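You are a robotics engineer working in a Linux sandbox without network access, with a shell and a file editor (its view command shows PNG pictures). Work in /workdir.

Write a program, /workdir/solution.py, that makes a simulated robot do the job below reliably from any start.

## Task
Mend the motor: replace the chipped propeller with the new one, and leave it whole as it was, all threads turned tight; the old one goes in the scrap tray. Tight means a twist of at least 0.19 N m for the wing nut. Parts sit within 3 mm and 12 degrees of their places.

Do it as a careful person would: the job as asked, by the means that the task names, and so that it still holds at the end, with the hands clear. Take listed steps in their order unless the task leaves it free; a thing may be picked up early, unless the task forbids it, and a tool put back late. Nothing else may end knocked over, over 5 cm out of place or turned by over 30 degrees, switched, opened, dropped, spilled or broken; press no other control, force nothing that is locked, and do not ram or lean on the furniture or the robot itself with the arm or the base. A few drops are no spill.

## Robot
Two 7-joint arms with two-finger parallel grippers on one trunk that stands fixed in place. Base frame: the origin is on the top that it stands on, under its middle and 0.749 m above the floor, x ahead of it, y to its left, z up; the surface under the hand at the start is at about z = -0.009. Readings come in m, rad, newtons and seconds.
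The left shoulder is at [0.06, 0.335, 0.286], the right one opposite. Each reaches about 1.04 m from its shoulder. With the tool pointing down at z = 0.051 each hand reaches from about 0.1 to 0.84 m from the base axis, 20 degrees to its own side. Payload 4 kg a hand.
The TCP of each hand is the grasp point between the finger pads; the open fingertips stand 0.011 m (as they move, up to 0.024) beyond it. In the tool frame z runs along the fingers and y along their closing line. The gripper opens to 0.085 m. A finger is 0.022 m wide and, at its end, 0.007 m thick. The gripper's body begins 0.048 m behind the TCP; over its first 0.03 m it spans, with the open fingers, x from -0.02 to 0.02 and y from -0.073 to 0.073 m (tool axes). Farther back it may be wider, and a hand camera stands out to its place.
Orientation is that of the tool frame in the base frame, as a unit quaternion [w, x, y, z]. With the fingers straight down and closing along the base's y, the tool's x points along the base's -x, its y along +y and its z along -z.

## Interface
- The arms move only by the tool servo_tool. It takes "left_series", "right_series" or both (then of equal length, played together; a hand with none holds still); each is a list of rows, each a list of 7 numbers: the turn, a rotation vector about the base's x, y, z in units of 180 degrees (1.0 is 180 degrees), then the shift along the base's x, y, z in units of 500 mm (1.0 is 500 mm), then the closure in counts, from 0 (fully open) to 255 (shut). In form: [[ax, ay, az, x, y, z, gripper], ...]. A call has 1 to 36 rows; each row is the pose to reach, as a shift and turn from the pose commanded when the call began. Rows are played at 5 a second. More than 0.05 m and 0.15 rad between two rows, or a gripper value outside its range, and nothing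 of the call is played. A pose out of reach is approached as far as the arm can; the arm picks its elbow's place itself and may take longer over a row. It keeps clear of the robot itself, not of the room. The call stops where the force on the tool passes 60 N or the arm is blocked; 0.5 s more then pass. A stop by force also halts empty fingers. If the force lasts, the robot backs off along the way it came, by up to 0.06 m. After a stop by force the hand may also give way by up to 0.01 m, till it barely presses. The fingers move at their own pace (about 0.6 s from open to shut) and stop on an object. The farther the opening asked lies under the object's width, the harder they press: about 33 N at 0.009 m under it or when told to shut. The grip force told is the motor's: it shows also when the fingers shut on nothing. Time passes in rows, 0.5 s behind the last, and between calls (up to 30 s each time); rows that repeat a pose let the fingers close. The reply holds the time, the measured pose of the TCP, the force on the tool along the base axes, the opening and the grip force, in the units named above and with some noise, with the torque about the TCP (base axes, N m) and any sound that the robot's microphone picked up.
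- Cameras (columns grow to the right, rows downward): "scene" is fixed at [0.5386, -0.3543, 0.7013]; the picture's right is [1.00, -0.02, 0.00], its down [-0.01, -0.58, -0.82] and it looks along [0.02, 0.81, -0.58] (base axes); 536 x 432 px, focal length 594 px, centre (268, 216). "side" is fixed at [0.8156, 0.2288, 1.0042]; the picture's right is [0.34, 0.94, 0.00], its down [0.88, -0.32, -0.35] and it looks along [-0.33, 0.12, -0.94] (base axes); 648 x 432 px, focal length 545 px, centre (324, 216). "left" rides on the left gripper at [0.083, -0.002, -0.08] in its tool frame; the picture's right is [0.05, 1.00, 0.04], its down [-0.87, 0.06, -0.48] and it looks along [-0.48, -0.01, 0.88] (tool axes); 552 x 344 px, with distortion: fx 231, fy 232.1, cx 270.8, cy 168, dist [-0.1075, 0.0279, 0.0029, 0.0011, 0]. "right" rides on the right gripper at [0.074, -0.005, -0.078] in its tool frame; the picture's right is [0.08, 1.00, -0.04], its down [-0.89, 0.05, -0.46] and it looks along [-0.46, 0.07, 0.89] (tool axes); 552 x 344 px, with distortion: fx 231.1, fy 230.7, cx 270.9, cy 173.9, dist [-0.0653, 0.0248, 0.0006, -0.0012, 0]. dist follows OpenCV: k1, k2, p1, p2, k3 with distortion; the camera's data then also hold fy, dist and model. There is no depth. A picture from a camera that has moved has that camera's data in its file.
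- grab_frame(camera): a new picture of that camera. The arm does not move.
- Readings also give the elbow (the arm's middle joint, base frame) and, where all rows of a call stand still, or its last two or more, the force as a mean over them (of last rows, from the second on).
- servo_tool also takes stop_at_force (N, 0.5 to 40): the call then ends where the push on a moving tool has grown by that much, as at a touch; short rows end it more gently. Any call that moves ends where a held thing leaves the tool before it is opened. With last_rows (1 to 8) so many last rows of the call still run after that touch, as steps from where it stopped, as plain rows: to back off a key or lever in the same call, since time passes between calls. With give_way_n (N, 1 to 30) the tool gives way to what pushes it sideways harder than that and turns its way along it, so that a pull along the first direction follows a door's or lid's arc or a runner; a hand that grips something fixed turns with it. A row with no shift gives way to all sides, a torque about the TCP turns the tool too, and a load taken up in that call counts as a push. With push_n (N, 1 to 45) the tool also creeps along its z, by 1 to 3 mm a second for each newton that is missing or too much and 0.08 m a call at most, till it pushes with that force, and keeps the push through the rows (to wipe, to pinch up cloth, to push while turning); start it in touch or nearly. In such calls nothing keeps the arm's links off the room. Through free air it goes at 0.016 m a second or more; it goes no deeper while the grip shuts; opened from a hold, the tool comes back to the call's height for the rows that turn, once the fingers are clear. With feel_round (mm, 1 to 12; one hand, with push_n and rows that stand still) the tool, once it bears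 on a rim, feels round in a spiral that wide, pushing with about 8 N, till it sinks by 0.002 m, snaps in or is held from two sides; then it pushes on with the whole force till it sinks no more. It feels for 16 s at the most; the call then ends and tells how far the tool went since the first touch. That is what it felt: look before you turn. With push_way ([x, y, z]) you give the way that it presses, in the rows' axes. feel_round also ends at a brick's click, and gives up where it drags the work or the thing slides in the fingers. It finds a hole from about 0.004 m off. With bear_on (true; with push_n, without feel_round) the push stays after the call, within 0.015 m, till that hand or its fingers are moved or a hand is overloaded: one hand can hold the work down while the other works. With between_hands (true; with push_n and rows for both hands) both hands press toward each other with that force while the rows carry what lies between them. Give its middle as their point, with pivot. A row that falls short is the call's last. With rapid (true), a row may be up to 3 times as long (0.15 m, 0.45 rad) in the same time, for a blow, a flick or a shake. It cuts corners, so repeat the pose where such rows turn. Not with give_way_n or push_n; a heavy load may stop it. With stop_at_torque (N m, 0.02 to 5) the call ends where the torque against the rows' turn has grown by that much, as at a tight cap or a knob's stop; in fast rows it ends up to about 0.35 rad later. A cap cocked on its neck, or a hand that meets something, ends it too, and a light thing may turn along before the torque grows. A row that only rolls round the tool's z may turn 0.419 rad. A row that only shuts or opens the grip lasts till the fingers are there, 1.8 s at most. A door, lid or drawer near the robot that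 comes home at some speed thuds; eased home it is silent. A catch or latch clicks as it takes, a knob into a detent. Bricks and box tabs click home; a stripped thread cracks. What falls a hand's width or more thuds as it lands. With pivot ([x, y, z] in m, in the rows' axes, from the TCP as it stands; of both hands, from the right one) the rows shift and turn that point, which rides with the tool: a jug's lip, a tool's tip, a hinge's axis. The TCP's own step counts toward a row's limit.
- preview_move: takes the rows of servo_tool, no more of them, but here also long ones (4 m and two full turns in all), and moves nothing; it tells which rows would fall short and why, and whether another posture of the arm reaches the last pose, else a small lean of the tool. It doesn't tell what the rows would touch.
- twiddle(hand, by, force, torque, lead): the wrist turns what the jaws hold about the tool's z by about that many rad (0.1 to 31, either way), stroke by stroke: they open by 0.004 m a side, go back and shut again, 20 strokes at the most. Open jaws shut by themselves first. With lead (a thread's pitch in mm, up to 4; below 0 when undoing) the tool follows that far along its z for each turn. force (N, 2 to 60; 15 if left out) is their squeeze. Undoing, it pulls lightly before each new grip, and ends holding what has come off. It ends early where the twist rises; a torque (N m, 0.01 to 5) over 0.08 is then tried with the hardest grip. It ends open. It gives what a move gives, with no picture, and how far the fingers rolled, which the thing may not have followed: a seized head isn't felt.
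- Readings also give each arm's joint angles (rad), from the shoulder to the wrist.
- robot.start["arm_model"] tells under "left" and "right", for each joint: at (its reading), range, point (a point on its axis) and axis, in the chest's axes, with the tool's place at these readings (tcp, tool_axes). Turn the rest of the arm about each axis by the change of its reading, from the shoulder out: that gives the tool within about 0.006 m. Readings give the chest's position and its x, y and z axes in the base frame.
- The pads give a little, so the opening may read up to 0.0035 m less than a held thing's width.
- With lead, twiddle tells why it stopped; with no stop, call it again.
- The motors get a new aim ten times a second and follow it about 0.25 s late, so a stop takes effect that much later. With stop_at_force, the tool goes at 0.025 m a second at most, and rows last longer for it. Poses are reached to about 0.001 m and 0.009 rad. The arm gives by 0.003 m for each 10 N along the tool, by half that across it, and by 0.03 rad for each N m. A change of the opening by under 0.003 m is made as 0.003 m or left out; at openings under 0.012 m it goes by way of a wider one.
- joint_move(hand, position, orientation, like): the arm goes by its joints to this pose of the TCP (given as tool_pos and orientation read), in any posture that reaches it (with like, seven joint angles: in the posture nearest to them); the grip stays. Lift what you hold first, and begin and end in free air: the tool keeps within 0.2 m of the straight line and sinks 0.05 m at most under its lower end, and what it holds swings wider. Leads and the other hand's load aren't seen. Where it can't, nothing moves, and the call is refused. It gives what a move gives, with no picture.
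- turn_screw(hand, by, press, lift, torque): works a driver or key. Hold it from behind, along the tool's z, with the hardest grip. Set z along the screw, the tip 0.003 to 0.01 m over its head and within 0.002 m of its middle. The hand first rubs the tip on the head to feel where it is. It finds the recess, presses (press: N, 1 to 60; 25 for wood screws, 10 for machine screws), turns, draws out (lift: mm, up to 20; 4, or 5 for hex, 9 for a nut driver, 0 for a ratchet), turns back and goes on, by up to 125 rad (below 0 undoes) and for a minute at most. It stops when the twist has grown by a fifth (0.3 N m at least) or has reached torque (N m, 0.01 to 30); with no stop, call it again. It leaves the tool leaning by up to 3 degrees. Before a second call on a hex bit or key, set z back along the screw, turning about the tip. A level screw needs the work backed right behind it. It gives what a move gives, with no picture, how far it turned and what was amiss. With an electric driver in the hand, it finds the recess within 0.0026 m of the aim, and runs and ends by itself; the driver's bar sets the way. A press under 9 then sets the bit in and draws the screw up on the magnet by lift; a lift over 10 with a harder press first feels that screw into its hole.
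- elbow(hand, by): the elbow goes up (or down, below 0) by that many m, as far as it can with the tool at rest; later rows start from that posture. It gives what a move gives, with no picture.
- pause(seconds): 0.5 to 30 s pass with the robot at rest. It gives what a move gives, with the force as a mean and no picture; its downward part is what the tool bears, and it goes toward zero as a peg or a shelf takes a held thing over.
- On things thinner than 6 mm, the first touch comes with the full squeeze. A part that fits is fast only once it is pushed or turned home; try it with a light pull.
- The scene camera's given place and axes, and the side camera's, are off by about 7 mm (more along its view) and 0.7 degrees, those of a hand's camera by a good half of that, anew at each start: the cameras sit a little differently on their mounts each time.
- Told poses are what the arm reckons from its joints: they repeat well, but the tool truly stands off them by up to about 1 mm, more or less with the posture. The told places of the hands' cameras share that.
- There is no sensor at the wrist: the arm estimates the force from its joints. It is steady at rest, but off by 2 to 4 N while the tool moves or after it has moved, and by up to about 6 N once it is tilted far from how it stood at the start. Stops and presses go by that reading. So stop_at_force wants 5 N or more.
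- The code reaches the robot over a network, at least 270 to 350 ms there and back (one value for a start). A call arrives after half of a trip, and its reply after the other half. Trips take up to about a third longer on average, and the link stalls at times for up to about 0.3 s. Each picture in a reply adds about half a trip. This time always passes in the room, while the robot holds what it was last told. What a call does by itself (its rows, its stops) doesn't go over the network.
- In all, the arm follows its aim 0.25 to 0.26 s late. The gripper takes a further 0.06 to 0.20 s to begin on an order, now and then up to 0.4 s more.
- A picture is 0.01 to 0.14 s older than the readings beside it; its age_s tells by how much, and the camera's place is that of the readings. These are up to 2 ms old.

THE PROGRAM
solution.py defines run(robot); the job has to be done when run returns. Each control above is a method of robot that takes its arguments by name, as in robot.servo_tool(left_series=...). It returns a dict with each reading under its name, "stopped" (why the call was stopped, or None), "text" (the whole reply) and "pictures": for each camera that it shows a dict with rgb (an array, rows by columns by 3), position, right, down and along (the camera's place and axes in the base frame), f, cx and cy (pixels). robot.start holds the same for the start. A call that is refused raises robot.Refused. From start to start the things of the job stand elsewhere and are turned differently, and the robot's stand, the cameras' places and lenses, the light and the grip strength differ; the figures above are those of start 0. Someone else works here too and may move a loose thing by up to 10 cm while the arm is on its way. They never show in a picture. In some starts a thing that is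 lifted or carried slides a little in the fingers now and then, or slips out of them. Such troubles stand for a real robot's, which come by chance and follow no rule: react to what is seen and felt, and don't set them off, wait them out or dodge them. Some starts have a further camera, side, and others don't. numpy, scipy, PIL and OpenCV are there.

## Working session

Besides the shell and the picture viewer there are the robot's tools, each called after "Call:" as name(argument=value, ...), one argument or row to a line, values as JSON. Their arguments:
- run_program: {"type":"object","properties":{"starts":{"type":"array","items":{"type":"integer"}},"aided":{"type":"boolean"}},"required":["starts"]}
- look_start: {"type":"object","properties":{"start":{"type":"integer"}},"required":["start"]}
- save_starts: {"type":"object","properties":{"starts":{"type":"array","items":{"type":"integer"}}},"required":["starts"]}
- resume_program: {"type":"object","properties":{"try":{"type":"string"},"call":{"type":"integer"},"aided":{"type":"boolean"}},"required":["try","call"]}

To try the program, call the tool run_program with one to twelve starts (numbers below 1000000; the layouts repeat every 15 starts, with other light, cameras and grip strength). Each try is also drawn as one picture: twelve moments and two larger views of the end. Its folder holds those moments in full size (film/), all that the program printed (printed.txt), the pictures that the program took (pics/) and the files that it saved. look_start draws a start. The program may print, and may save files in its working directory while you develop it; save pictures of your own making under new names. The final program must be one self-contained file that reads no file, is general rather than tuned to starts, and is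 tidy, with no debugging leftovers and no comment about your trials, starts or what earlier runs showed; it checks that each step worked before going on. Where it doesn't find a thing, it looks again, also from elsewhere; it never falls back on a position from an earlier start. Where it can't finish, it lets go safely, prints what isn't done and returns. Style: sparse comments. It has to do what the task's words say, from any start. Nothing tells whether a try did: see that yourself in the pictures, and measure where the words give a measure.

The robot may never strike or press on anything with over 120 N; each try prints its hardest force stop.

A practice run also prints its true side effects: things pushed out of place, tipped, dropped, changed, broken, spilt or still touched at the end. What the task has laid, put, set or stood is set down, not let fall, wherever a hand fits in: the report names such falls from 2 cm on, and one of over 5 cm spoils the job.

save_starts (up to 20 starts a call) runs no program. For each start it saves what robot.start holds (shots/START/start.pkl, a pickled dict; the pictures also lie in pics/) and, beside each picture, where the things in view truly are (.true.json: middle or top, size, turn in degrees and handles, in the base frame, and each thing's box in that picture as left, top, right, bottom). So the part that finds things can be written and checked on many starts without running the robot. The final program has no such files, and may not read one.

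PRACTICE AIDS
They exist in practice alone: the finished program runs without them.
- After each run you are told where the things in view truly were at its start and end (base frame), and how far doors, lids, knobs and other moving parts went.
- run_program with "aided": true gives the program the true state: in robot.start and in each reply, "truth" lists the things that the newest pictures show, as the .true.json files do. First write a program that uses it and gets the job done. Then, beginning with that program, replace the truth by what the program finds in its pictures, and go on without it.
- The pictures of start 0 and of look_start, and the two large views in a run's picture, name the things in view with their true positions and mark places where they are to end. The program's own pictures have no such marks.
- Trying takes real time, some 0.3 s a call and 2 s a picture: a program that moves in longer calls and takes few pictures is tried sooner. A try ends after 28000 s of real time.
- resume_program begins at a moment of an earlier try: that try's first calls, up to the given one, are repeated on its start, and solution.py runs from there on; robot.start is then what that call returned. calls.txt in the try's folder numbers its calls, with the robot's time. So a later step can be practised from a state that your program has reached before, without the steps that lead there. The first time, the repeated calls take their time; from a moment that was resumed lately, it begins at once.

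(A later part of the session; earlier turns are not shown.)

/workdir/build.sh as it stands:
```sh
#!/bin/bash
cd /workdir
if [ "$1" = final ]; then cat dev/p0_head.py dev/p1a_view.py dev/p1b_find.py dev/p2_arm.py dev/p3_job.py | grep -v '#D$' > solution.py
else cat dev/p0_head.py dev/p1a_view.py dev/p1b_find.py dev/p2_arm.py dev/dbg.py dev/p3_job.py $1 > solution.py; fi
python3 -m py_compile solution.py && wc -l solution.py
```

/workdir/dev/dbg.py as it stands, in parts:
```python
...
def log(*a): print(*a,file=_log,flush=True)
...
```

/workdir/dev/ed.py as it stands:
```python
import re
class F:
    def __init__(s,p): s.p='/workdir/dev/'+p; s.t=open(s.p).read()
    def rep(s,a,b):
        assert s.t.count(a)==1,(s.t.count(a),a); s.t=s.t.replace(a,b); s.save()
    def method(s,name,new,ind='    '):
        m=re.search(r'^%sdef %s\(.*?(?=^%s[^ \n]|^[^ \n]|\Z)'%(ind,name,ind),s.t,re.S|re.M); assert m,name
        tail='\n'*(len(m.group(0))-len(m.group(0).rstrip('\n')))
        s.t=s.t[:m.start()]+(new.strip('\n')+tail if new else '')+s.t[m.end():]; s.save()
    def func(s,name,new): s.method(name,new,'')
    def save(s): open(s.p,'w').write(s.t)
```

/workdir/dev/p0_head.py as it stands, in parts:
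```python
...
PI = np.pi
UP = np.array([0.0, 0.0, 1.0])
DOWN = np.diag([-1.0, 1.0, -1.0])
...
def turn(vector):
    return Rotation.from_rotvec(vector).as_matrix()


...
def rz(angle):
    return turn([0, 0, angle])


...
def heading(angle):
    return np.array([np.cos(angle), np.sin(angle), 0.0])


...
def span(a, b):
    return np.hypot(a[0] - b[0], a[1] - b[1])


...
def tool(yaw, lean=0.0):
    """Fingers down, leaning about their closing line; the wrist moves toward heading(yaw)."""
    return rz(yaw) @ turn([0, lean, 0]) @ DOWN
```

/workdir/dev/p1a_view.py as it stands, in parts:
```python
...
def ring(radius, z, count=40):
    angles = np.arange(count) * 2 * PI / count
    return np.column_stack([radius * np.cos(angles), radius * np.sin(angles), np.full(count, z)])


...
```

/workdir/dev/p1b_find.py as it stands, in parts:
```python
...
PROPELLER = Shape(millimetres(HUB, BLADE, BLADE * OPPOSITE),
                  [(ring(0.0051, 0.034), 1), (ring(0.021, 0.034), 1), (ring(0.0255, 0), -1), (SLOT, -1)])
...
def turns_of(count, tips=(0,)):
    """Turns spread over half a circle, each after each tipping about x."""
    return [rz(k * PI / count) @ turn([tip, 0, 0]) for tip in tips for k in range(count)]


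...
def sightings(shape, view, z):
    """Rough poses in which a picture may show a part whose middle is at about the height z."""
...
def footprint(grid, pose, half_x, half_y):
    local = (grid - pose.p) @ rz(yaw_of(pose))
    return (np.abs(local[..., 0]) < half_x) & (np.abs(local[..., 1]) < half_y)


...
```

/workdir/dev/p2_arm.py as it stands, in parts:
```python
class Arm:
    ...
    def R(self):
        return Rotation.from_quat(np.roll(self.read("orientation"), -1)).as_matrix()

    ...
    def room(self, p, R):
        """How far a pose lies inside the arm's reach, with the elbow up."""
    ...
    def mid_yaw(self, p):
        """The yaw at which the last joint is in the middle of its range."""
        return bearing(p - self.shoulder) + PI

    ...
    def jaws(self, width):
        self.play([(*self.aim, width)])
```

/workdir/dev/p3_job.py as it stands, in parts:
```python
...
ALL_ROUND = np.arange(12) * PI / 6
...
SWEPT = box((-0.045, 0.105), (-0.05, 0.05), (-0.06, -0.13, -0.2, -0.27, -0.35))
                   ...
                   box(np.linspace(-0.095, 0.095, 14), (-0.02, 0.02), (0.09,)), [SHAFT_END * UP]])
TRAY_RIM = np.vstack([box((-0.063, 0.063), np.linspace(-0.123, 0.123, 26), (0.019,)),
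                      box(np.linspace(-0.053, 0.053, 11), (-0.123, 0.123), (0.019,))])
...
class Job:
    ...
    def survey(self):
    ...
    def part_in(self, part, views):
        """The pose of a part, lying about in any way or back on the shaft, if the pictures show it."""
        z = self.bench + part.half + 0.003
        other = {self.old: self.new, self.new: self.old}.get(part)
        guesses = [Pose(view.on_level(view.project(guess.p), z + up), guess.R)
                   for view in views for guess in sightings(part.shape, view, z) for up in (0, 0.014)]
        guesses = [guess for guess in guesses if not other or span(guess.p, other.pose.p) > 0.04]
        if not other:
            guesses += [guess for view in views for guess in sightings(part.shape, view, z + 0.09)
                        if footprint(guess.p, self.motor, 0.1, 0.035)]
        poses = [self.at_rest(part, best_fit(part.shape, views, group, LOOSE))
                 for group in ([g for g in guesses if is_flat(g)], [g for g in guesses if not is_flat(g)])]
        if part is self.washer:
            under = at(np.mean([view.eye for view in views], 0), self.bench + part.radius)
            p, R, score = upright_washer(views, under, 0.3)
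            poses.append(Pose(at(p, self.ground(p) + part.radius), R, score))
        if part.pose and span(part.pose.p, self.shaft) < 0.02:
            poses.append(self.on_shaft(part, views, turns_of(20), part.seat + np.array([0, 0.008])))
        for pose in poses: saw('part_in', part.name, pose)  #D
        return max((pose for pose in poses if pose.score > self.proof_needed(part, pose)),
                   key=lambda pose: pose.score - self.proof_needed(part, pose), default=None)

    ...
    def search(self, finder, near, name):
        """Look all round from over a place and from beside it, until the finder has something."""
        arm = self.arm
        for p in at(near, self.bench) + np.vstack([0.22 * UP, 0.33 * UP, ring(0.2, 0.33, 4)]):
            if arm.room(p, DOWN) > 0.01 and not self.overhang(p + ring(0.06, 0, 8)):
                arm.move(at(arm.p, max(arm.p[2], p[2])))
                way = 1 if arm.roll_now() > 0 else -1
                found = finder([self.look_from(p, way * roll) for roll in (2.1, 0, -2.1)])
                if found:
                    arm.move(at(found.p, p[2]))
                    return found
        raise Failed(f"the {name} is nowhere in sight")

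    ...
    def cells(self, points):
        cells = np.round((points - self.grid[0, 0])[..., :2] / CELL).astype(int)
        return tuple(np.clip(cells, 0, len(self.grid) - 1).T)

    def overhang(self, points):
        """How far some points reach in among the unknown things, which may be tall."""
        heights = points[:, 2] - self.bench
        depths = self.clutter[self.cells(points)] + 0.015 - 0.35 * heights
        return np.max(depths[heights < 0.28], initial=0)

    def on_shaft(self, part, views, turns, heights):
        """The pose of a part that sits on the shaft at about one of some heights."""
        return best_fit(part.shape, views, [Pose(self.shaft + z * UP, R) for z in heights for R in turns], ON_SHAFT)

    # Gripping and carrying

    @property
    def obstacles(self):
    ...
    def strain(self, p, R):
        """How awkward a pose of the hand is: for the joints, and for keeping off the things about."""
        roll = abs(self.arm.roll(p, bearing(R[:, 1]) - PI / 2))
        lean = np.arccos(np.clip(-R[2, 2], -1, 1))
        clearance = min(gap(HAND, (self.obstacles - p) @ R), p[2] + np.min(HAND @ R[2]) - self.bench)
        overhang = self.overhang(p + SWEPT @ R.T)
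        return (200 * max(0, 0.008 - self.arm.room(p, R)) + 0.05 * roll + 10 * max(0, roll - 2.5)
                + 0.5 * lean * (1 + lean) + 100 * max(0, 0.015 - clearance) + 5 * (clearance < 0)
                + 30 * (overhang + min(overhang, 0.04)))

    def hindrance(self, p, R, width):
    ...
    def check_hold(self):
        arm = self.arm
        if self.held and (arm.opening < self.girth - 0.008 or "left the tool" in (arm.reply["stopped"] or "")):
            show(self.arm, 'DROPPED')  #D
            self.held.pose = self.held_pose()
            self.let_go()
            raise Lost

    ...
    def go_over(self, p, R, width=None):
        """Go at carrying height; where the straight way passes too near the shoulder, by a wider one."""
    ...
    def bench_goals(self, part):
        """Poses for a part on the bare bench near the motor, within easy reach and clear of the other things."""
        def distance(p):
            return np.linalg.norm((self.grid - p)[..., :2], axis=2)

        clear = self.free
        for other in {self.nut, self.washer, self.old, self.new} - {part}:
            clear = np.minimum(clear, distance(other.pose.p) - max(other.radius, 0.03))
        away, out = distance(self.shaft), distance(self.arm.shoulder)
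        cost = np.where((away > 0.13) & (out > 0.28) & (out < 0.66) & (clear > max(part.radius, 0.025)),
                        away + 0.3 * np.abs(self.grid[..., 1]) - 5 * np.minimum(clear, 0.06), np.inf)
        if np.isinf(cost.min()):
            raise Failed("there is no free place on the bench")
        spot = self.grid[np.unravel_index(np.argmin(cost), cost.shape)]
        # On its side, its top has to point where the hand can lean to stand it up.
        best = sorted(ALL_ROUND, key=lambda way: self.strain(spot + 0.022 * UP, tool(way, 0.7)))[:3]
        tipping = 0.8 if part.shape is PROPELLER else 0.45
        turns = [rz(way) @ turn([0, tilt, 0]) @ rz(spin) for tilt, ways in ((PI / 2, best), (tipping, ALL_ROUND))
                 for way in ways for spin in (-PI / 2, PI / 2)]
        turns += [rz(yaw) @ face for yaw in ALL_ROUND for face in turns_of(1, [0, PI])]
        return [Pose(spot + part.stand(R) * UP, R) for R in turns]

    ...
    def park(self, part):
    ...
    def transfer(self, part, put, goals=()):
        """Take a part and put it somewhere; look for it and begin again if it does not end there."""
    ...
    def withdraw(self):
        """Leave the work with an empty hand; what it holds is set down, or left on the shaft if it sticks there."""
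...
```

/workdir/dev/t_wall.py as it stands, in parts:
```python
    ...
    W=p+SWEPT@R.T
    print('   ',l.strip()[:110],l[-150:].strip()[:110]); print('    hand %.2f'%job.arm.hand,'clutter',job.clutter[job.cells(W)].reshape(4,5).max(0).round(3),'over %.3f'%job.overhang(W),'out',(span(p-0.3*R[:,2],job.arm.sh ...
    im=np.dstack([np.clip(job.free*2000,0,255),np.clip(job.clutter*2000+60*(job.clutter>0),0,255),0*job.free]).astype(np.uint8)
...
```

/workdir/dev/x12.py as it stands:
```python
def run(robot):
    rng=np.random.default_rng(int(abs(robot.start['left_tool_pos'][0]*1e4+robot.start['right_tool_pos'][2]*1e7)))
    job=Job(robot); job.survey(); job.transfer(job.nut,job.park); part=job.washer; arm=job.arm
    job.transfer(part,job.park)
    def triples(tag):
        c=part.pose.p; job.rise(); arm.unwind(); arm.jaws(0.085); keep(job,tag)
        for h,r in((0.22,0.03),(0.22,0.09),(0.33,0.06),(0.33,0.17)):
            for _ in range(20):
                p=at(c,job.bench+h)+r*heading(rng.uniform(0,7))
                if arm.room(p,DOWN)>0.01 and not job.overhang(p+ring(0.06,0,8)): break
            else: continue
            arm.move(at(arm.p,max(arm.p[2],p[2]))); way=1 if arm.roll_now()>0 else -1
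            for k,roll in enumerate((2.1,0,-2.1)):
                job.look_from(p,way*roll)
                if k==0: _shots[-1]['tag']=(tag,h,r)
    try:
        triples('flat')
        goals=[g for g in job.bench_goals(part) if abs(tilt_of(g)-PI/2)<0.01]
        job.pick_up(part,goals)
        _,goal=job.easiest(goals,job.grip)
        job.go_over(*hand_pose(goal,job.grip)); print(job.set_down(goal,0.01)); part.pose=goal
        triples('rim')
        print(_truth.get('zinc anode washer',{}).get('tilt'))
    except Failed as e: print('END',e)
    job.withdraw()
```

View /workdir/runs/103_start524/film.png

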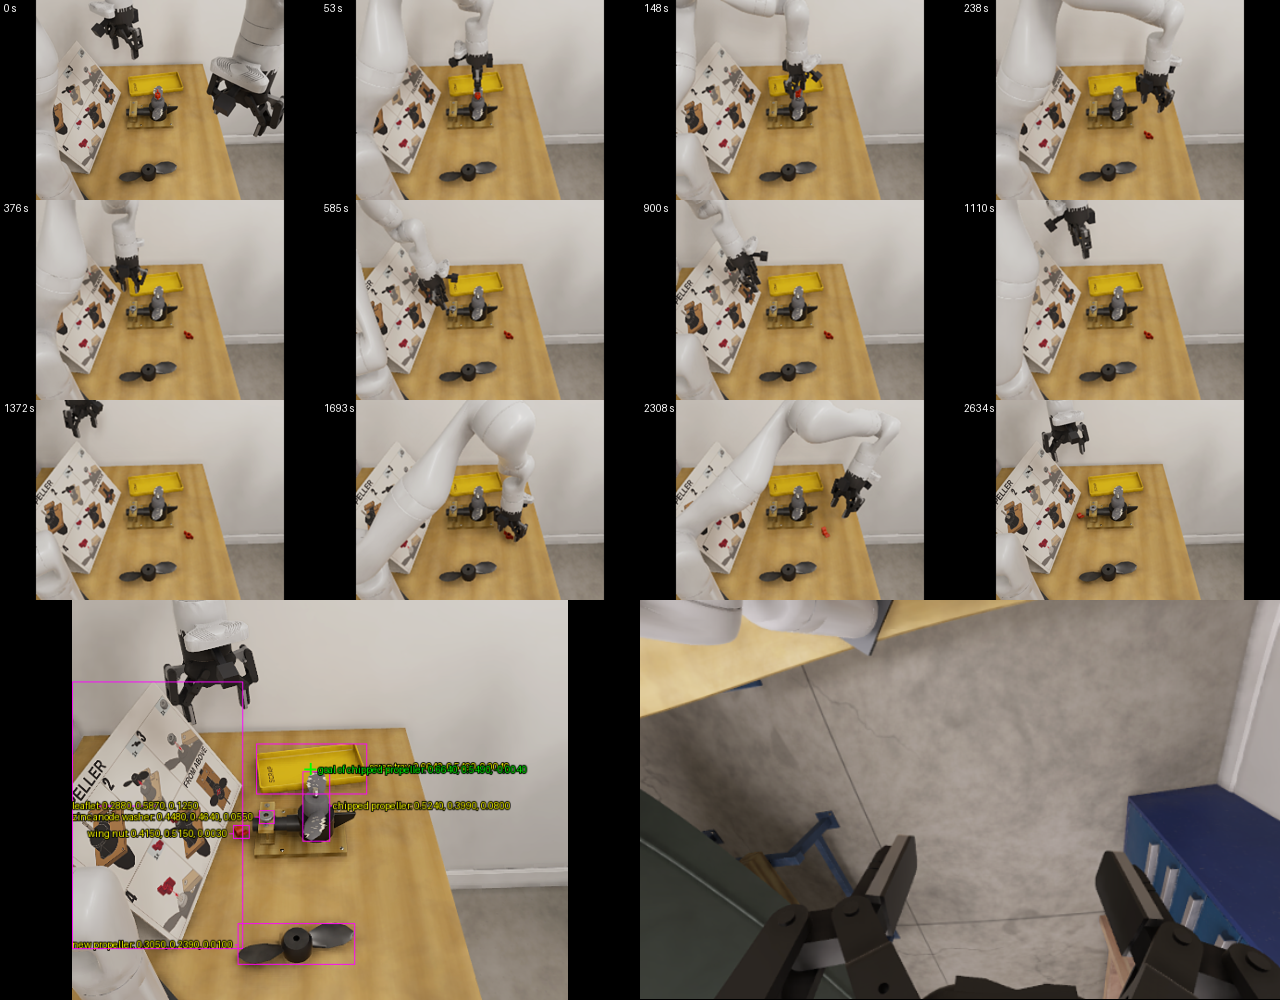

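```bash
cd /workdir/dev && cat > _e.py <<'EOF'
from ed import F
f=F('p3_job.py')
f.rep('''TRAY_RIM = np.vstack(''','''# Where things can lie on it: the middle's y, half the length along x and half that along y.
BOARD, CLAMP, BLADES = (0.032, 0.062, 0.093), (0.1, 0.04, 0.012), (0.0, 0.1, 0.035)
TRAY_RIM = np.vstack(''')
f.rep('''        if not other:
            guesses += [guess for view in views for guess in sightings(part.shape, view, z + 0.09)
                        if footprint(guess.p, self.motor, 0.1, 0.035)]
''','''        for up, perch in () if other else ((0.055, CLAMP), (0.09, BLADES)):
            guesses += [guess for view in views for guess in sightings(part.shape, view, z + up)
                        if self.is_over(guess.p, *perch)]
''')
f.method('ground','''
    def is_over(self, p, y, half_x, half_y):
        return footprint(p - y * self.motor.R[:, 1], self.motor, half_x, half_y)

    def ground(self, p):
        """The height of what is under a place: the bench, the tray's floor, the motor's board or its clamp."""
        in_tray = footprint(p, self.tray, 0.06, 0.12)
        return self.bench + 0.0035 * in_tray + 0.012 * self.is_over(p, *BOARD) + 0.046 * self.is_over(p, *CLAMP)
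''')
f.method('overhang','''
    def overhang(self, points):
        """How far some points reach in among the unknown things, which may be tall."""
        heights = points[:, 2] - self.bench
        depths = self.clutter[self.cells(points)] + 0.015 - 0.35 * heights
        return np.max(depths[heights < 0.28], initial=0)

    def overreach(self, points):
        """How far some points reach past the far side of the known bench, where there may be a wall."""
        shoulder = self.arm.shoulder
        far = (span(points.T, self.shaft) > 0.26) & (span(points.T, shoulder) > span(self.shaft, shoulder))
        return np.max(self.clutter[self.cells(points)][far] - 0.025, initial=0)
''')
f.rep('''        overhang = self.overhang(p + SWEPT @ R.T)
        return (200 * max(0, 0.008 - self.arm.room(p, R)) + 0.05 * roll + 10 * max(0, roll - 2.5)
                + 0.5 * lean * (1 + lean) + 100 * max(0, 0.015 - clearance) + 5 * (clearance < 0)
                + 30 * (overhang + min(overhang, 0.04)))
''','''        swept = p + SWEPT @ R.T
        overhang = max(self.overhang(swept), 2 * self.overreach(swept - 0.11 * R[:, 2]))
        return (200 * max(0, 0.008 - self.arm.room(p, R)) + 0.05 * roll + 10 * max(0, roll - 2.5)
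                + 0.5 * lean * (1 + lean) + 100 * max(0, 0.015 - clearance) + 5 * (clearance < 0)
                + 30 * (overhang + min(overhang, 0.04)))
''')
f.rep('''            if arm.room(p, DOWN) > 0.01 and not self.overhang(p + ring(0.06, 0, 8)):
''','''            cramped = self.overhang(p + ring(0.06, 0, 8)) or self.overreach(p + ring(0.1, 0, 8))
            if arm.room(p, DOWN) > 0.01 and not cramped:
''')
f.rep('''        # On its side, its top has to point where the hand can lean to stand it up.
        best = sorted(ALL_ROUND, key=lambda way: self.strain(spot + 0.022 * UP, tool(way, 0.7)))[:3]
        tipping = 0.8 if part.shape is PROPELLER else 0.45
        turns = [rz(way) @ turn([0, tilt, 0]) @ rz(spin) for tilt, ways in ((PI / 2, best), (tipping, ALL_ROUND))
                 for way in ways for spin in (-PI / 2, PI / 2)]
        turns += [rz(yaw) @ face for yaw in ALL_ROUND for face in turns_of(1, [0, PI])]
''','''        # A part that is still to be stood up has to be turned the way that the hand can lean.
        best = sorted(ALL_ROUND, key=lambda way: self.strain(spot + 0.022 * UP, tool(way, 0.7)))[:3]
        tipping, upturned = (0.8, ALL_ROUND) if part.shape is PROPELLER else (0.45, best)
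        turns = [rz(way) @ turn([0, tilt, 0]) @ rz(spin)
                 for tilt, ways in ((0, ALL_ROUND), (tipping, ALL_ROUND), (PI / 2, best), (PI, upturned))
                 for way in ways for spin in (-PI / 2, PI / 2)]
''')
EOF
python3 _e.py; cd ..; ./build.sh; python3 dev/t_530.py | head -4; sed -i "s/'over %.3f'%job.overhang(W)/'over %.3f %.3f strain %.1f'%(job.overhang(W),job.overreach(W),job.strain(p,R))/" dev/t_wall.py; python3 dev/t_wall.py | grep -v "go t="
```

```text
1603 solution.py
[ 0.46744327  0.44609926 -0.00433884] 51.55386601872428 [0.5951251  0.59207898 0.00666064] [0.06   0.3301 0.2858]
[0.55744327 0.31109926 0.00616116]
(np.float64(14.392776675359293), np.float64(1.5342022644608175), 1, np.float64(-180.0), (np.float64(12.858574410898475), np.float64(179.99999879258172)), (np.float64(27.379221328184542), np.float64(89.99999999999999)))
(np.float64(14.447967394405941), np.float64(1.5617946017837276), 1, np.float64(-177.0), (np.float64(12.886172792622213), np.float64(179.99999879258172)), (np.float64(30.32905334798787), np.float64(89.99999999999999)))
020_start11 1
   no state
029_start118 1
   no state
047_start356 1
    hand 0.31 clutter [0.025 0.074 0.09  0.09  0.091] over 0.000 0.066 strain 6.0 out 0.21
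070_start429 2
    hand 0.31 clutter [-0.117 -0.074 -0.032  0.011  0.06 ] over 0.000 0.035 strain 8.1 out 0.13
081_start442 1
    hand 0.31 clutter [0.056 0.046 0.046 0.039 0.035] over 0.000 0.031 strain 5.7 out -0.1
100_start429 2
    hand 0.31 clutter [-0.13  -0.088 -0.047 -0.005  0.046] over 0.000 0.021 strain 7.6 out 0.14
103_start531 2
    hand 0.31 clutter [-0.041 -0.005  0.035  0.07   0.08 ] over 0.000 0.055 strain 5.3 out 0.16
103_start532 2
    hand 0.31 clutter [0.032 0.025 0.045 0.057 0.085] over 0.000 0.060 strain 7.6 out 0.11
```

```bash
cd /workdir && cat > dev/x14.py <<'EOF'
def run(robot):
    rng=np.random.default_rng(int(abs(robot.start['left_tool_pos'][0]*1e4+robot.start['right_tool_pos'][2]*1e7)))
    job=Job(robot); job.survey(); job.transfer(job.nut,job.park); part=job.nut
    def toss(part):
        a=rng.uniform(0,2*PI)
        p=job.shaft+rng.uniform(0.03,0.12)*heading(a); R=tool(job.arm.mid_yaw(p))
        job.go_over(p,R)
        job.arm.jaws(part.width+0.004); job.arm.jaws(part.width+0.01); job.arm.jaws(0); job.check_hold()
    for k in range(4):
        n=[0]
        def put(part):
            n[0]+=1
            return toss(part) if n[0]<=1 else job.park(part)
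        try: job.transfer(part,put); print('OK',k)
        except Failed as e:
            print('END',e); break
    job.withdraw()
EOF
./build.sh dev/x14.py
```

```text
1620 solution.py
```

Call:
run_program(
  starts=[521,522,523,524,525,526,527,528,529,530,531,532],
  aided=true,
)

```text
start 521: the program ran to its end; ended at 935 s after 397 calls; force stops 0; side effects: tp nut on the floor; picture: runs/104_start521/film.png
truly, at the start (base frame, m): new propeller middle [0.158, -0.123, 0.015], turned 176.0 degrees; zinc anode washer middle [0.23, -0.372, 0.107], turned -84.0 degrees; wing nut middle [0.23, -0.372, 0.122], turned -84.0 degrees; chipped propeller middle [0.23, -0.372, 0.085], turned -84.0 degrees; scrap tray top [0.275, -0.565, 0.002], turned -93.0 degrees; leaflet middle [0.516, -0.246, 0.131], turned -80.0 degrees; scrap tray middle [0.275, -0.565, 0.009], turned -93.0 degrees; yellow plug middle [0.367, 0.099, 0.006], turned -104.0 degrees
truly, at the end (base frame, m): new propeller middle [0.158, -0.123, 0.015], turned 176.0 degrees; zinc anode washer middle [0.23, -0.373, 0.107], turned -82.0 degrees; wing nut middle [0.229, -0.442, -0.731], turned -172.0 degrees; chipped propeller middle [0.23, -0.372, 0.085], turned -81.0 degrees; scrap tray top [0.275, -0.565, 0.002], turned -93.0 degrees; scrap tray middle [0.275, -0.565, 0.009], turned -93.0 degrees
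The wing nut is not where it should be; looking for it.
The wing nut is not where it should be; looking for it.
OK 0
The wing nut is not where it should be; looking for it.
The wing nut is not where it should be; looking for it.
OK 1
The wing nut is not where it should be; looking for it.
OK 2
The wing nut is not where it should be; looking for it.
END the wing nut is nowhere in sight

start 522: the program ran to its end; ended at 1053 s after 473 calls; force stops 0; side effects: none; picture: runs/104_start522/film.png
truly, at the start (base frame, m): new propeller middle [0.289, 0.248, 0.011], turned -62.0 degrees; zinc anode washer middle [0.429, 0.416, 0.103], turned 51.0 degrees; wing nut middle [0.429, 0.416, 0.12], turned -42.0 degrees; chipped propeller middle [0.429, 0.416, 0.081], turned 51.0 degrees; scrap tray top [0.548, 0.584, -0.003], turned 38.0 degrees; scrap tray middle [0.548, 0.584, 0.005], turned 38.0 degrees; leaflet middle [0.175, 0.644, 0.127], turned 49.0 degrees
truly, at the end (base frame, m): new propeller middle [0.289, 0.248, 0.011], turned -62.0 degrees; zinc anode washer middle [0.429, 0.416, 0.103], turned 54.0 degrees; wing nut middle [0.535, 0.286, 0.005], turned -60.0 degrees; chipped propeller middle [0.429, 0.416, 0.081], turned 54.0 degrees; scrap tray top [0.545, 0.589, -0.003], turned 39.0 degrees; scrap tray middle [0.545, 0.589, 0.005], turned 39.0 degrees
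The wing nut is not where it should be; looking for it.
OK 0
The wing nut is not where it should be; looking for it.
The wing nut is not where it should be; looking for it.
OK 1
The wing nut is not where it should be; looking for it.
OK 2
The wing nut is not where it should be; looking for it.
The wing nut is not where it should be; looking for it.
OK 3

start 523: the program ran to its end; ended at 935 s after 437 calls; force stops 0; side effects: none; picture: runs/104_start523/film.png
truly, at the start (base frame, m): new propeller middle [0.35, 0.271, 0.008], turned -32.0 degrees; zinc anode washer middle [0.512, 0.374, 0.1], turned 45.0 degrees; wing nut middle [0.512, 0.374, 0.115], turned 45.0 degrees; chipped propeller middle [0.512, 0.374, 0.078], turned 45.0 degrees; scrap tray top [0.64, 0.497, -0.005], turned 52.0 degrees; leaflet middle [0.309, 0.563, 0.124], turned 50.0 degrees; scrap tray middle [0.64, 0.497, 0.002], turned 52.0 degrees
truly, at the end (base frame, m): new propeller middle [0.351, 0.27, 0.008], turned -31.0 degrees; zinc anode washer middle [0.513, 0.375, 0.1], turned 46.0 degrees; wing nut middle [0.513, 0.214, 0.002], turned -90.0 degrees; chipped propeller middle [0.513, 0.375, 0.078], turned 46.0 degrees; scrap tray top [0.64, 0.497, -0.005], turned 52.0 degrees; scrap tray middle [0.64, 0.497, 0.002], turned 52.0 degrees
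The wing nut is not where it should be; looking for it.
OK 0
The wing nut is not where it should be; looking for it.
OK 1
The wing nut is not where it should be; looking for it.
OK 2
The wing nut is not where it should be; looking for it.
OK 3

start 524: the program ran to its end; ended at 799 s after 316 calls; force stops 0; side effects: none; picture: runs/104_start524/film.png
truly, at the start (base frame, m): new propeller middle [0.305, 0.239, 0.01], turned 150.0 degrees; zinc anode washer middle [0.523, 0.398, 0.101], turned 44.0 degrees; wing nut middle [0.523, 0.398, 0.117], turned 44.0 degrees; chipped propeller middle [0.523, 0.398, 0.08], turned 44.0 degrees; scrap tray top [0.664, 0.549, -0.004], turned 52.0 degrees; leaflet middle [0.288, 0.587, 0.125], turned 35.0 degrees; scrap tray middle [0.664, 0.549, 0.004], turned 52.0 degrees
truly, at the end (base frame, m): new propeller middle [0.305, 0.239, 0.01], turned 150.0 degrees; zinc anode washer middle [0.523, 0.398, 0.101], turned 44.0 degrees; wing nut middle [0.637, 0.614, 0.007], turned -8.0 degrees; chipped propeller middle [0.523, 0.398, 0.08], turned 45.0 degrees; scrap tray top [0.666, 0.549, -0.004], turned 52.0 degrees; scrap tray middle [0.666, 0.549, 0.004], turned 52.0 degrees; leaflet middle [0.288, 0.587, 0.125], turned 35.0 degrees
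The wing nut is not where it should be; looking for it.
END the wing nut could not be picked up

start 525: the program ran to its end; ended at 1262 s after 537 calls; force stops 0; side effects: none; picture: runs/104_start525/film.png
truly, at the start (base frame, m): new propeller middle [0.381, 0.322, 0.008], turned -70.0 degrees; zinc anode washer middle [0.505, 0.412, 0.099], turned 46.0 degrees; wing nut middle [0.505, 0.412, 0.114], turned 46.0 degrees; chipped propeller middle [0.505, 0.412, 0.078], turned 46.0 degrees; scrap tray top [0.649, 0.559, -0.006], turned 54.0 degrees; leaflet middle [0.399, 0.677, 0.123], turned 47.0 degrees; scrap tray middle [0.649, 0.559, 0.002], turned 54.0 degrees
truly, at the end (base frame, m): new propeller middle [0.322, 0.254, 0.008], turned -68.0 degrees; zinc anode washer middle [0.505, 0.412, 0.099], turned 44.0 degrees; wing nut middle [0.525, 0.252, 0.001], turned -91.0 degrees; chipped propeller middle [0.505, 0.412, 0.078], turned 42.0 degrees; scrap tray top [0.65, 0.56, -0.006], turned 54.0 degrees
The wing nut is not where it should be; looking for it.
OK 0
The wing nut is not where it should be; looking for it.
OK 1
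The wing nut is not where it should be; looking for it.
The wing nut is not where it should be; looking for it.
OK 2
The wing nut is not where it should be; looking for it.
The wing nut is not where it should be; looking for it.
OK 3

start 526: the program ran to its end; ended at 1761 s after 643 calls; force stops 0; side effects: none; picture: runs/104_start526/film.png
truly, at the start (base frame, m): new propeller middle [0.288, 0.158, 0.009], turned -179.0 degrees; zinc anode washer middle [0.444, 0.307, 0.1], turned 44.0 degrees; wing nut middle [0.444, 0.307, 0.117], turned -48.0 degrees; chipped propeller middle [0.444, 0.307, 0.079], turned 44.0 degrees; scrap tray top [0.601, 0.43, -0.005], turned 26.0 degrees; leaflet middle [0.257, 0.589, 0.124], turned 49.0 degrees; scrap tray middle [0.601, 0.43, 0.003], turned 26.0 degrees
truly, at the end (base frame, m): new propeller middle [0.288, 0.158, 0.009], turned -179.0 degrees; zinc anode washer middle [0.444, 0.307, 0.1], turned 39.0 degrees; wing nut middle [0.512, 0.374, 0.002], turned 64.0 degrees; chipped propeller middle [0.444, 0.307, 0.079], turned 39.0 degrees; scrap tray top [0.601, 0.431, -0.005], turned 26.0 degrees; leaflet middle [0.275, 0.574, 0.124], turned 48.0 degrees; scrap tray middle [0.601, 0.431, 0.003], turned 26.0 degrees
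The wing nut is not where it should be; looking for it.
The wing nut is not where it should be; looking for it.
The wing nut is not where it should be; looking for it.
The wing nut is not where it should be; looking for it.
OK 0
The wing nut is not where it should be; looking for it.
END the arm was stopped: stopped in row 4 (left hand): the arm was blocked (upper arm on something outside); the commanded pose is now the measured one

start 527: the program ran to its end; ended at 1054 s after 457 calls; force stops 0; side effects: none; picture: runs/104_start527/film.png
truly, at the start (base frame, m): new propeller middle [0.257, 0.358, 0.008], turned 137.0 degrees; zinc anode washer middle [0.467, 0.462, 0.1], turned 50.0 degrees; wing nut middle [0.467, 0.462, 0.118], turned -19.0 degrees; chipped propeller middle [0.467, 0.462, 0.078], turned 50.0 degrees; scrap tray top [0.575, 0.6, -0.005], turned 31.0 degrees; leaflet middle [0.225, 0.701, 0.124], turned 56.0 degrees
truly, at the end (base frame, m): new propeller middle [0.24, 0.37, 0.017], turned 118.0 degrees; zinc anode washer middle [0.467, 0.462, 0.1], turned 51.0 degrees; wing nut middle [0.557, 0.326, 0.002], turned 120.0 degrees; chipped propeller middle [0.467, 0.462, 0.078], turned 51.0 degrees; scrap tray top [0.575, 0.6, -0.005], turned 31.0 degrees; scrap tray middle [0.575, 0.6, 0.002], turned 31.0 degrees
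The wing nut is not where it should be; looking for it.
OK 0
The wing nut is not where it should be; looking for it.
OK 1
The wing nut is not where it should be; looking for it.
OK 2
The wing nut is not where it should be; looking for it.
The wing nut is not where it should be; looking for it.
OK 3

start 528: the program ran to its end; ended at 1663 s after 655 calls; force stops 0; side effects: none; picture: runs/104_start528/film.png
truly, at the start (base frame, m): new propeller middle [0.281, 0.29, 0.011], turned -41.0 degrees; zinc anode washer middle [0.5, 0.37, 0.103], turned 44.0 degrees; wing nut middle [0.5, 0.37, 0.118], turned 44.0 degrees; chipped propeller middle [0.5, 0.37, 0.081], turned 44.0 degrees; scrap tray top [0.621, 0.512, -0.002], turned 33.0 degrees; leaflet middle [0.36, 0.656, 0.127], turned 31.0 degrees; scrap tray middle [0.621, 0.512, 0.005], turned 33.0 degrees
truly, at the end (base frame, m): new propeller middle [0.284, 0.296, 0.011], turned -21.0 degrees; zinc anode washer middle [0.501, 0.37, 0.103], turned 38.0 degrees; wing nut middle [0.547, 0.475, 0.005], turned -38.0 degrees; chipped propeller middle [0.501, 0.37, 0.081], turned 40.0 degrees; scrap tray top [0.618, 0.513, -0.002], turned 33.0 degrees; scrap tray middle [0.618, 0.513, 0.005], turned 33.0 degrees; leaflet middle [0.36, 0.656, 0.127], turned 31.0 degrees
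The wing nut is not where it should be; looking for it.
OK 0
The wing nut is not where it should be; looking for it.
The wing nut is not where it should be; looking for it.
OK 1
The wing nut is not where it should be; looking for it.
The wing nut is not where it should be; looking for it.
END the wing nut could not be picked up

start 529: the program ran to its end; ended at 1308 s after 552 calls; force stops 0; side effects: none; picture: runs/104_start529/film.png
truly, at the start (base frame, m): new propeller middle [0.478, 0.155, 0.01], turned -42.0 degrees; zinc anode washer middle [0.531, 0.378, 0.101], turned 43.0 degrees; wing nut middle [0.531, 0.378, 0.117], turned -139.0 degrees; chipped propeller middle [0.531, 0.378, 0.08], turned 43.0 degrees; scrap tray top [0.667, 0.496, -0.004], turned 50.0 degrees; leaflet middle [0.368, 0.677, 0.126], turned 45.0 degrees; scrap tray middle [0.667, 0.496, 0.004], turned 50.0 degrees
truly, at the end (base frame, m): new propeller middle [0.478, 0.155, 0.01], turned -42.0 degrees; zinc anode washer middle [0.531, 0.378, 0.101], turned 44.0 degrees; wing nut middle [0.617, 0.239, 0.003], turned -60.0 degrees; chipped propeller middle [0.532, 0.378, 0.08], turned 46.0 degrees; scrap tray top [0.671, 0.501, -0.004], turned 49.0 degrees; scrap tray middle [0.671, 0.501, 0.004], turned 49.0 degrees
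The wing nut is not where it should be; looking for it.
The wing nut is not where it should be; looking for it.
OK 0
The wing nut is not where it should be; looking for it.
OK 1
The wing nut is not where it should be; looking for it.
OK 2
The wing nut is not where it should be; looking for it.
OK 3

start 530: the program ran to its end; ended at 909 s after 424 calls; force stops 0; side effects: none; picture: runs/104_start530/film.png
truly, at the start (base frame, m): new propeller middle [0.423, 0.225, 0.012], turned -171.0 degrees; zinc anode washer middle [0.467, 0.446, 0.104], turned 52.0 degrees; wing nut middle [0.467, 0.446, 0.119], turned 52.0 degrees; chipped propeller middle [0.467, 0.446, 0.082], turned 52.0 degrees; scrap tray top [0.595, 0.593, -0.001], turned 60.0 degrees; scrap tray middle [0.595, 0.593, 0.006], turned 60.0 degrees; leaflet middle [0.231, 0.627, 0.128], turned 38.0 degrees
truly, at the end (base frame, m): new propeller middle [0.423, 0.225, 0.012], turned -171.0 degrees; zinc anode washer middle [0.467, 0.446, 0.104], turned 51.0 degrees; wing nut middle [0.558, 0.311, 0.006], turned 60.0 degrees; chipped propeller middle [0.467, 0.445, 0.082], turned 51.0 degrees; scrap tray top [0.596, 0.595, -0.001], turned 59.0 degrees; scrap tray middle [0.596, 0.595, 0.006], turned 59.0 degrees
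The wing nut is not where it should be; looking for it.
OK 0
The wing nut is not where it should be; looking for it.
OK 1
The wing nut is not where it should be; looking for it.
OK 2
The wing nut is not where it should be; looking for it.
OK 3

start 531: the program ran to its end; ended at 1138 s after 463 calls; force stops 0; side effects: none; picture: runs/104_start531/film.png
truly, at the start (base frame, m): new propeller middle [0.244, -0.323, 0.016], turned 113.0 degrees; zinc anode washer middle [0.209, -0.601, 0.108], turned -88.0 degrees; wing nut middle [0.209, -0.601, 0.126], turned -119.0 degrees; chipped propeller middle [0.209, -0.601, 0.086], turned -88.0 degrees; scrap tray top [0.214, -0.81, 0.002], turned -96.0 degrees; yellow plug middle [0.396, -0.124, 0.007], turned -134.0 degrees; scrap tray middle [0.214, -0.81, 0.01], turned -96.0 degrees
truly, at the end (base frame, m): new propeller middle [0.247, -0.317, 0.016], turned 127.0 degrees; zinc anode washer middle [0.209, -0.601, 0.108], turned -88.0 degrees; wing nut middle [0.357, -0.63, 0.009], turned 135.0 degrees; chipped propeller middle [0.209, -0.601, 0.086], turned -88.0 degrees; scrap tray top [0.214, -0.81, 0.002], turned -96.0 degrees; leaflet middle [0.487, -0.519, 0.132], turned -95.0 degrees; scrap tray middle [0.214, -0.81, 0.01], turned -96.0 degrees
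The wing nut is not where it should be; looking for it.
OK 0
The wing nut is not where it should be; looking for it.
OK 1
The wing nut is not where it should be; looking for it.
The wing nut is not where it should be; looking for it.
END the wing nut could not be picked up

start 532: the program ran to its end; ended at 947 s after 437 calls; force stops 0; side effects: none; picture: runs/104_start532/film.png
truly, at the start (base frame, m): new propeller middle [0.492, 0.188, 0.012], turned -152.0 degrees; zinc anode washer middle [0.468, 0.384, 0.104], turned 47.0 degrees; wing nut middle [0.468, 0.384, 0.119], turned 47.0 degrees; chipped propeller middle [0.468, 0.384, 0.082], turned 47.0 degrees; scrap tray top [0.585, 0.554, -0.001], turned 60.0 degrees; leaflet middle [0.315, 0.633, 0.128], turned 57.0 degrees; scrap tray middle [0.585, 0.554, 0.006], turned 60.0 degrees; yellow plug middle [0.071, 0.143, 0.003], turned 106.0 degrees
truly, at the end (base frame, m): new propeller middle [0.492, 0.188, 0.012], turned -152.0 degrees; zinc anode washer middle [0.467, 0.383, 0.104], turned 47.0 degrees; wing nut middle [0.608, 0.303, 0.006], turned -60.0 degrees; chipped propeller middle [0.467, 0.383, 0.082], turned 47.0 degrees; scrap tray top [0.585, 0.554, -0.001], turned 60.0 degrees; scrap tray middle [0.585, 0.554, 0.006], turned 60.0 degrees
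The wing nut is not where it should be; looking for it.
The wing nut is not where it should be; looking for it.
The wing nut is not where it should be; looking for it.
OK 0
The wing nut is not where it should be; looking for it.
OK 1
The wing nut is not where it should be; looking for it.
The wing nut is not where it should be; looking for it.
OK 2
The wing nut is not where it should be; looking for it.
OK 3
```

```bash
cd /workdir && cat > dev/tail_pick.sh <<'EOF'
#!/bin/bash
# last attempt sequence after the last STATE drop
tac runs/$1/log.txt | awk '{print} /^STATE drop/{exit}' | tac | grep -E "part_in|BLOCKED|DROPPED|regard|closed|eased|stopped|JOINTS" | grep -v -E "part_in.*score 0.[0-4]" | sed -E 's/ err \[[^]]*\]//; s/ Mz [-0-9.]+//; s/stopped in row [0-9]+ \([a-z ]+\): the /STOP /; s/ roll [-0-9.]+//; s/ERR \[[^]]*\] yaw [-0-9.]+//; s/ t=[0-9.]+//' | cut -c1-135 | head -${2:-40}
EOF
chmod +x dev/tail_pick.sh; for s in 524 531; do echo == $s; dev/tail_pick.sh 104_start$s 34; done
```

```text
== 524
part_in wing nut #28 [0.6269 0.6281 0.0107] yaw 161.6 tilt 31.8 score 0.60  tilt 143
part_in wing nut #28 [0.6276 0.6305 0.008 ] yaw 159.8 tilt 148.6 score 0.61  tilt 143
   reach p [0.6319 0.6296 0.0299] yaw -101.6 lean [ 1.4 -1.5] F [0.  0.6 1.3] open 0.0689 STOP force on the tool changed by as much as 
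   BLOCKED at 19.7
part_in wing nut #33 [0.6295 0.6299 0.0065] yaw 160.4 tilt 139.4 score 0.68  tilt 143
   reach p [0.6346 0.6321 0.0345] yaw -108.0 lean [-4.1  1.1] F [-0.5 -0.1  1.5] open 0.0564 STOP force on the tool changed by as much 
   BLOCKED at 21.5
part_in wing nut #38 [0.6306 0.6286 0.0065] yaw 160.5 tilt 139.8 score 0.69  tilt 143
   go p [0.6346 0.6297 0.0455] yaw -149.9 lean [0.2 0.1] F [ 2.2 -0.1 -0.6] open 0.0 STOP force on the tool changed by as much as was a
part_in wing nut #41 [0.631  0.6287 0.0065] yaw 160.2 tilt 139.5 score 0.70  tilt 143
   reach p [0.6355 0.6309 0.0319] yaw -105.0 lean [-4.4  1.4] F [ 0.  -0.3  0.1] open 0.0684 STOP force on the tool changed by as much 
   BLOCKED at 21.8
part_in wing nut #46 [0.6308 0.6288 0.0065] yaw 161.1 tilt 139.4 score 0.67  tilt 143
   reach p [0.6355 0.6314 0.035 ] yaw -105.8 lean [-4.3  1.2] F [0.3 0.8 1.5] open 0.0564 STOP force on the tool changed by as much as 
   BLOCKED at 22.1
part_in wing nut #51 [0.631  0.6288 0.0065] yaw 160.7 tilt 139.5 score 0.70  tilt 143
   reach p [0.6363 0.6308 0.0345] yaw -105.0 lean [-4.  1.] F [0.5 1.2 2.1] open 0.0564 STOP force on the tool changed by as much as wa
   BLOCKED at 21.6
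part_in wing nut #56 [0.6314 0.6288 0.0065] yaw 160.5 tilt 139.3 score 0.70  tilt 143
   go p [0.635  0.6301 0.0457] yaw -150.2 lean [0.1 0.5] F [-0.5  0.  -2.2] open 0.0 STOP force on the tool changed by as much as was a
part_in wing nut #59 [0.6324 0.6144 0.0071] yaw -4.8 tilt 90.0 score 0.68  tilt 90
   reach p [0.6393 0.6171 0.0318] yaw -96.0 lean [-6.1 -0.1] F [-1.   1.1  1.4] open 0.0684 STOP force on the tool changed by as much a
   BLOCKED at 21.1
part_in wing nut #64 [0.6325 0.6143 0.0071] yaw -4.1 tilt 90.0 score 0.73  tilt 90
   reach p [0.6416 0.6172 0.0349] yaw -95.8 lean [-6. -0.] F [-0.8  0.2 -0.4] open 0.0564 STOP force on the tool changed by as much as 
   BLOCKED at 21.4
part_in wing nut #69 [0.6365 0.6134 0.0071] yaw -6.4 tilt 90.0 score 0.72  tilt 90
   reach p [0.6464 0.6128 0.0379] yaw 172.0 lean [0.1 0.1] F [ 1.1 -0.3  1.2] open 0.0328 STOP force on the tool changed by as much as 
   BLOCKED at 22.1
part_in wing nut #74 [0.6375 0.6135 0.0071] yaw -6.6 tilt 90.0 score 0.75  tilt 90
   reach p [0.6473 0.6138 0.0379] yaw 171.9 lean [0.  0.1] F [-0.5  0.3  1.3] open 0.0335 STOP force on the tool changed by as much as 
   BLOCKED at 22.2
part_in wing nut #79 [0.6373 0.6132 0.0071] yaw -6.8 tilt 90.0 score 0.73  tilt 90
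== 531
part_in wing nut #70 [ 0.3571 -0.63    0.0106] yaw 135.7 tilt 90.0 score 0.59  tilt 90
   reach p [ 0.3576 -0.6301  0.0738] yaw -134.0 lean [-0.1  0.2] F [-0.4  0.7  1.5] open 0.0684 STOP force on the tool changed by as mu
   BLOCKED at 57.5
part_in wing nut #75 [ 0.3576 -0.63    0.0106] yaw 135.2 tilt 90.0 score 0.63  tilt 90
   reach p [ 0.3556 -0.6285  0.0349] yaw 135.1 lean [-2.3 -2.2] F [-0.9  1.1  0.6] open 0.0328 STOP force on the tool changed by as muc
   BLOCKED at 11.6
part_in wing nut #80 [ 0.3574 -0.6302  0.0106] yaw 135.8 tilt 90.0 score 0.68  tilt 90
   go p [ 0.3613 -0.6312  0.0453] yaw -0.1 lean [  0.3 -11.3] F [-0.6  1.   1.9] open 0.0 STOP force on the tool changed by as much as 
   go p [ 0.3638 -0.6313  0.0453] yaw -0.0 lean [  0.2 -11.3] F [2.1 0.6 1.6] open 0.0 STOP force on the tool changed by as much as was
part_in wing nut #83 [ 0.3567 -0.6302  0.0106] yaw 135.2 tilt 90.0 score 0.68  tilt 90
   reach p [ 0.3564 -0.6315  0.074 ] yaw -134.9 lean [ 0.  -0.1] F [0.4 0.5 1.3] open 0.068 STOP force on the tool changed by as much a
   BLOCKED at 57.7
part_in wing nut #88 [ 0.3571 -0.6305  0.0106] yaw 135.8 tilt 90.0 score 0.66  tilt 90
   reach p [ 0.3546 -0.6292  0.0349] yaw 135.8 lean [-2.1 -2.1] F [-0.4  0.7  1.2] open 0.0324 STOP force on the tool changed by as muc
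   BLOCKED at 11.6
part_in wing nut #93 [ 0.3567 -0.6302  0.0106] yaw 135.3 tilt 90.0 score 0.65  tilt 90
   reach p [ 0.3569 -0.6303  0.0704] yaw -135.1 lean [ 0.1 -0.2] F [ 0.  -0.4  1.5] open 0.056 STOP force on the tool changed by as muc
   BLOCKED at 51.1
part_in wing nut #98 [ 0.357  -0.6306  0.0106] yaw 135.7 tilt 90.0 score 0.64  tilt 90
   go p [ 0.3598 -0.6303  0.0451] yaw -0.2 lean [  0.1 -11.4] F [-0.5  1.6  1.1] open 0.0 STOP force on the tool changed by as much as 
   go p [ 0.361  -0.6309  0.0451] yaw -0.2 lean [ -0.  -11.3] F [-1.4  1.5  3.1] open 0.0 STOP force on the tool changed by as much as 
part_in wing nut #101 [ 0.3576 -0.6307  0.0106] yaw 135.7 tilt 90.0 score 0.65  tilt 90
   reach p [ 0.3586 -0.6313  0.0738] yaw -134.8 lean [-0.   0.1] F [ 1.2 -0.1  1.3] open 0.0684 STOP force on the tool changed by as mu
   BLOCKED at 57.6
part_in wing nut #106 [ 0.3574 -0.6307  0.0106] yaw 135.9 tilt 90.0 score 0.65  tilt 90
   reach p [ 0.356  -0.6295  0.0351] yaw 135.0 lean [-2.3 -2.2] F [-0.7  0.6  0.1] open 0.0335 STOP force on the tool changed by as muc
   BLOCKED at 11.9
part_in wing nut #111 [ 0.3575 -0.6307  0.0106] yaw 136.1 tilt 90.0 score 0.64  tilt 90
   reach p [ 0.3583 -0.6309  0.0639] yaw -135.3 lean [0.1 0. ] F [ 0.9 -0.9  1.6] open 0.0564 STOP force on the tool changed by as much
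   BLOCKED at 44.7
part_in wing nut #116 [ 0.3576 -0.6307  0.0106] yaw 135.9 tilt 90.0 score 0.67  tilt 90
   reach p [ 0.356  -0.6299  0.0348] yaw 135.2 lean [-2.3 -2. ] F [-0.3  1.   1.9] open 0.0331 STOP force on the tool changed by as muc
   BLOCKED at 11.5
part_in wing nut #121 [ 0.3578 -0.6309  0.0106] yaw 135.7 tilt 90.0 score 0.64  tilt 90
```

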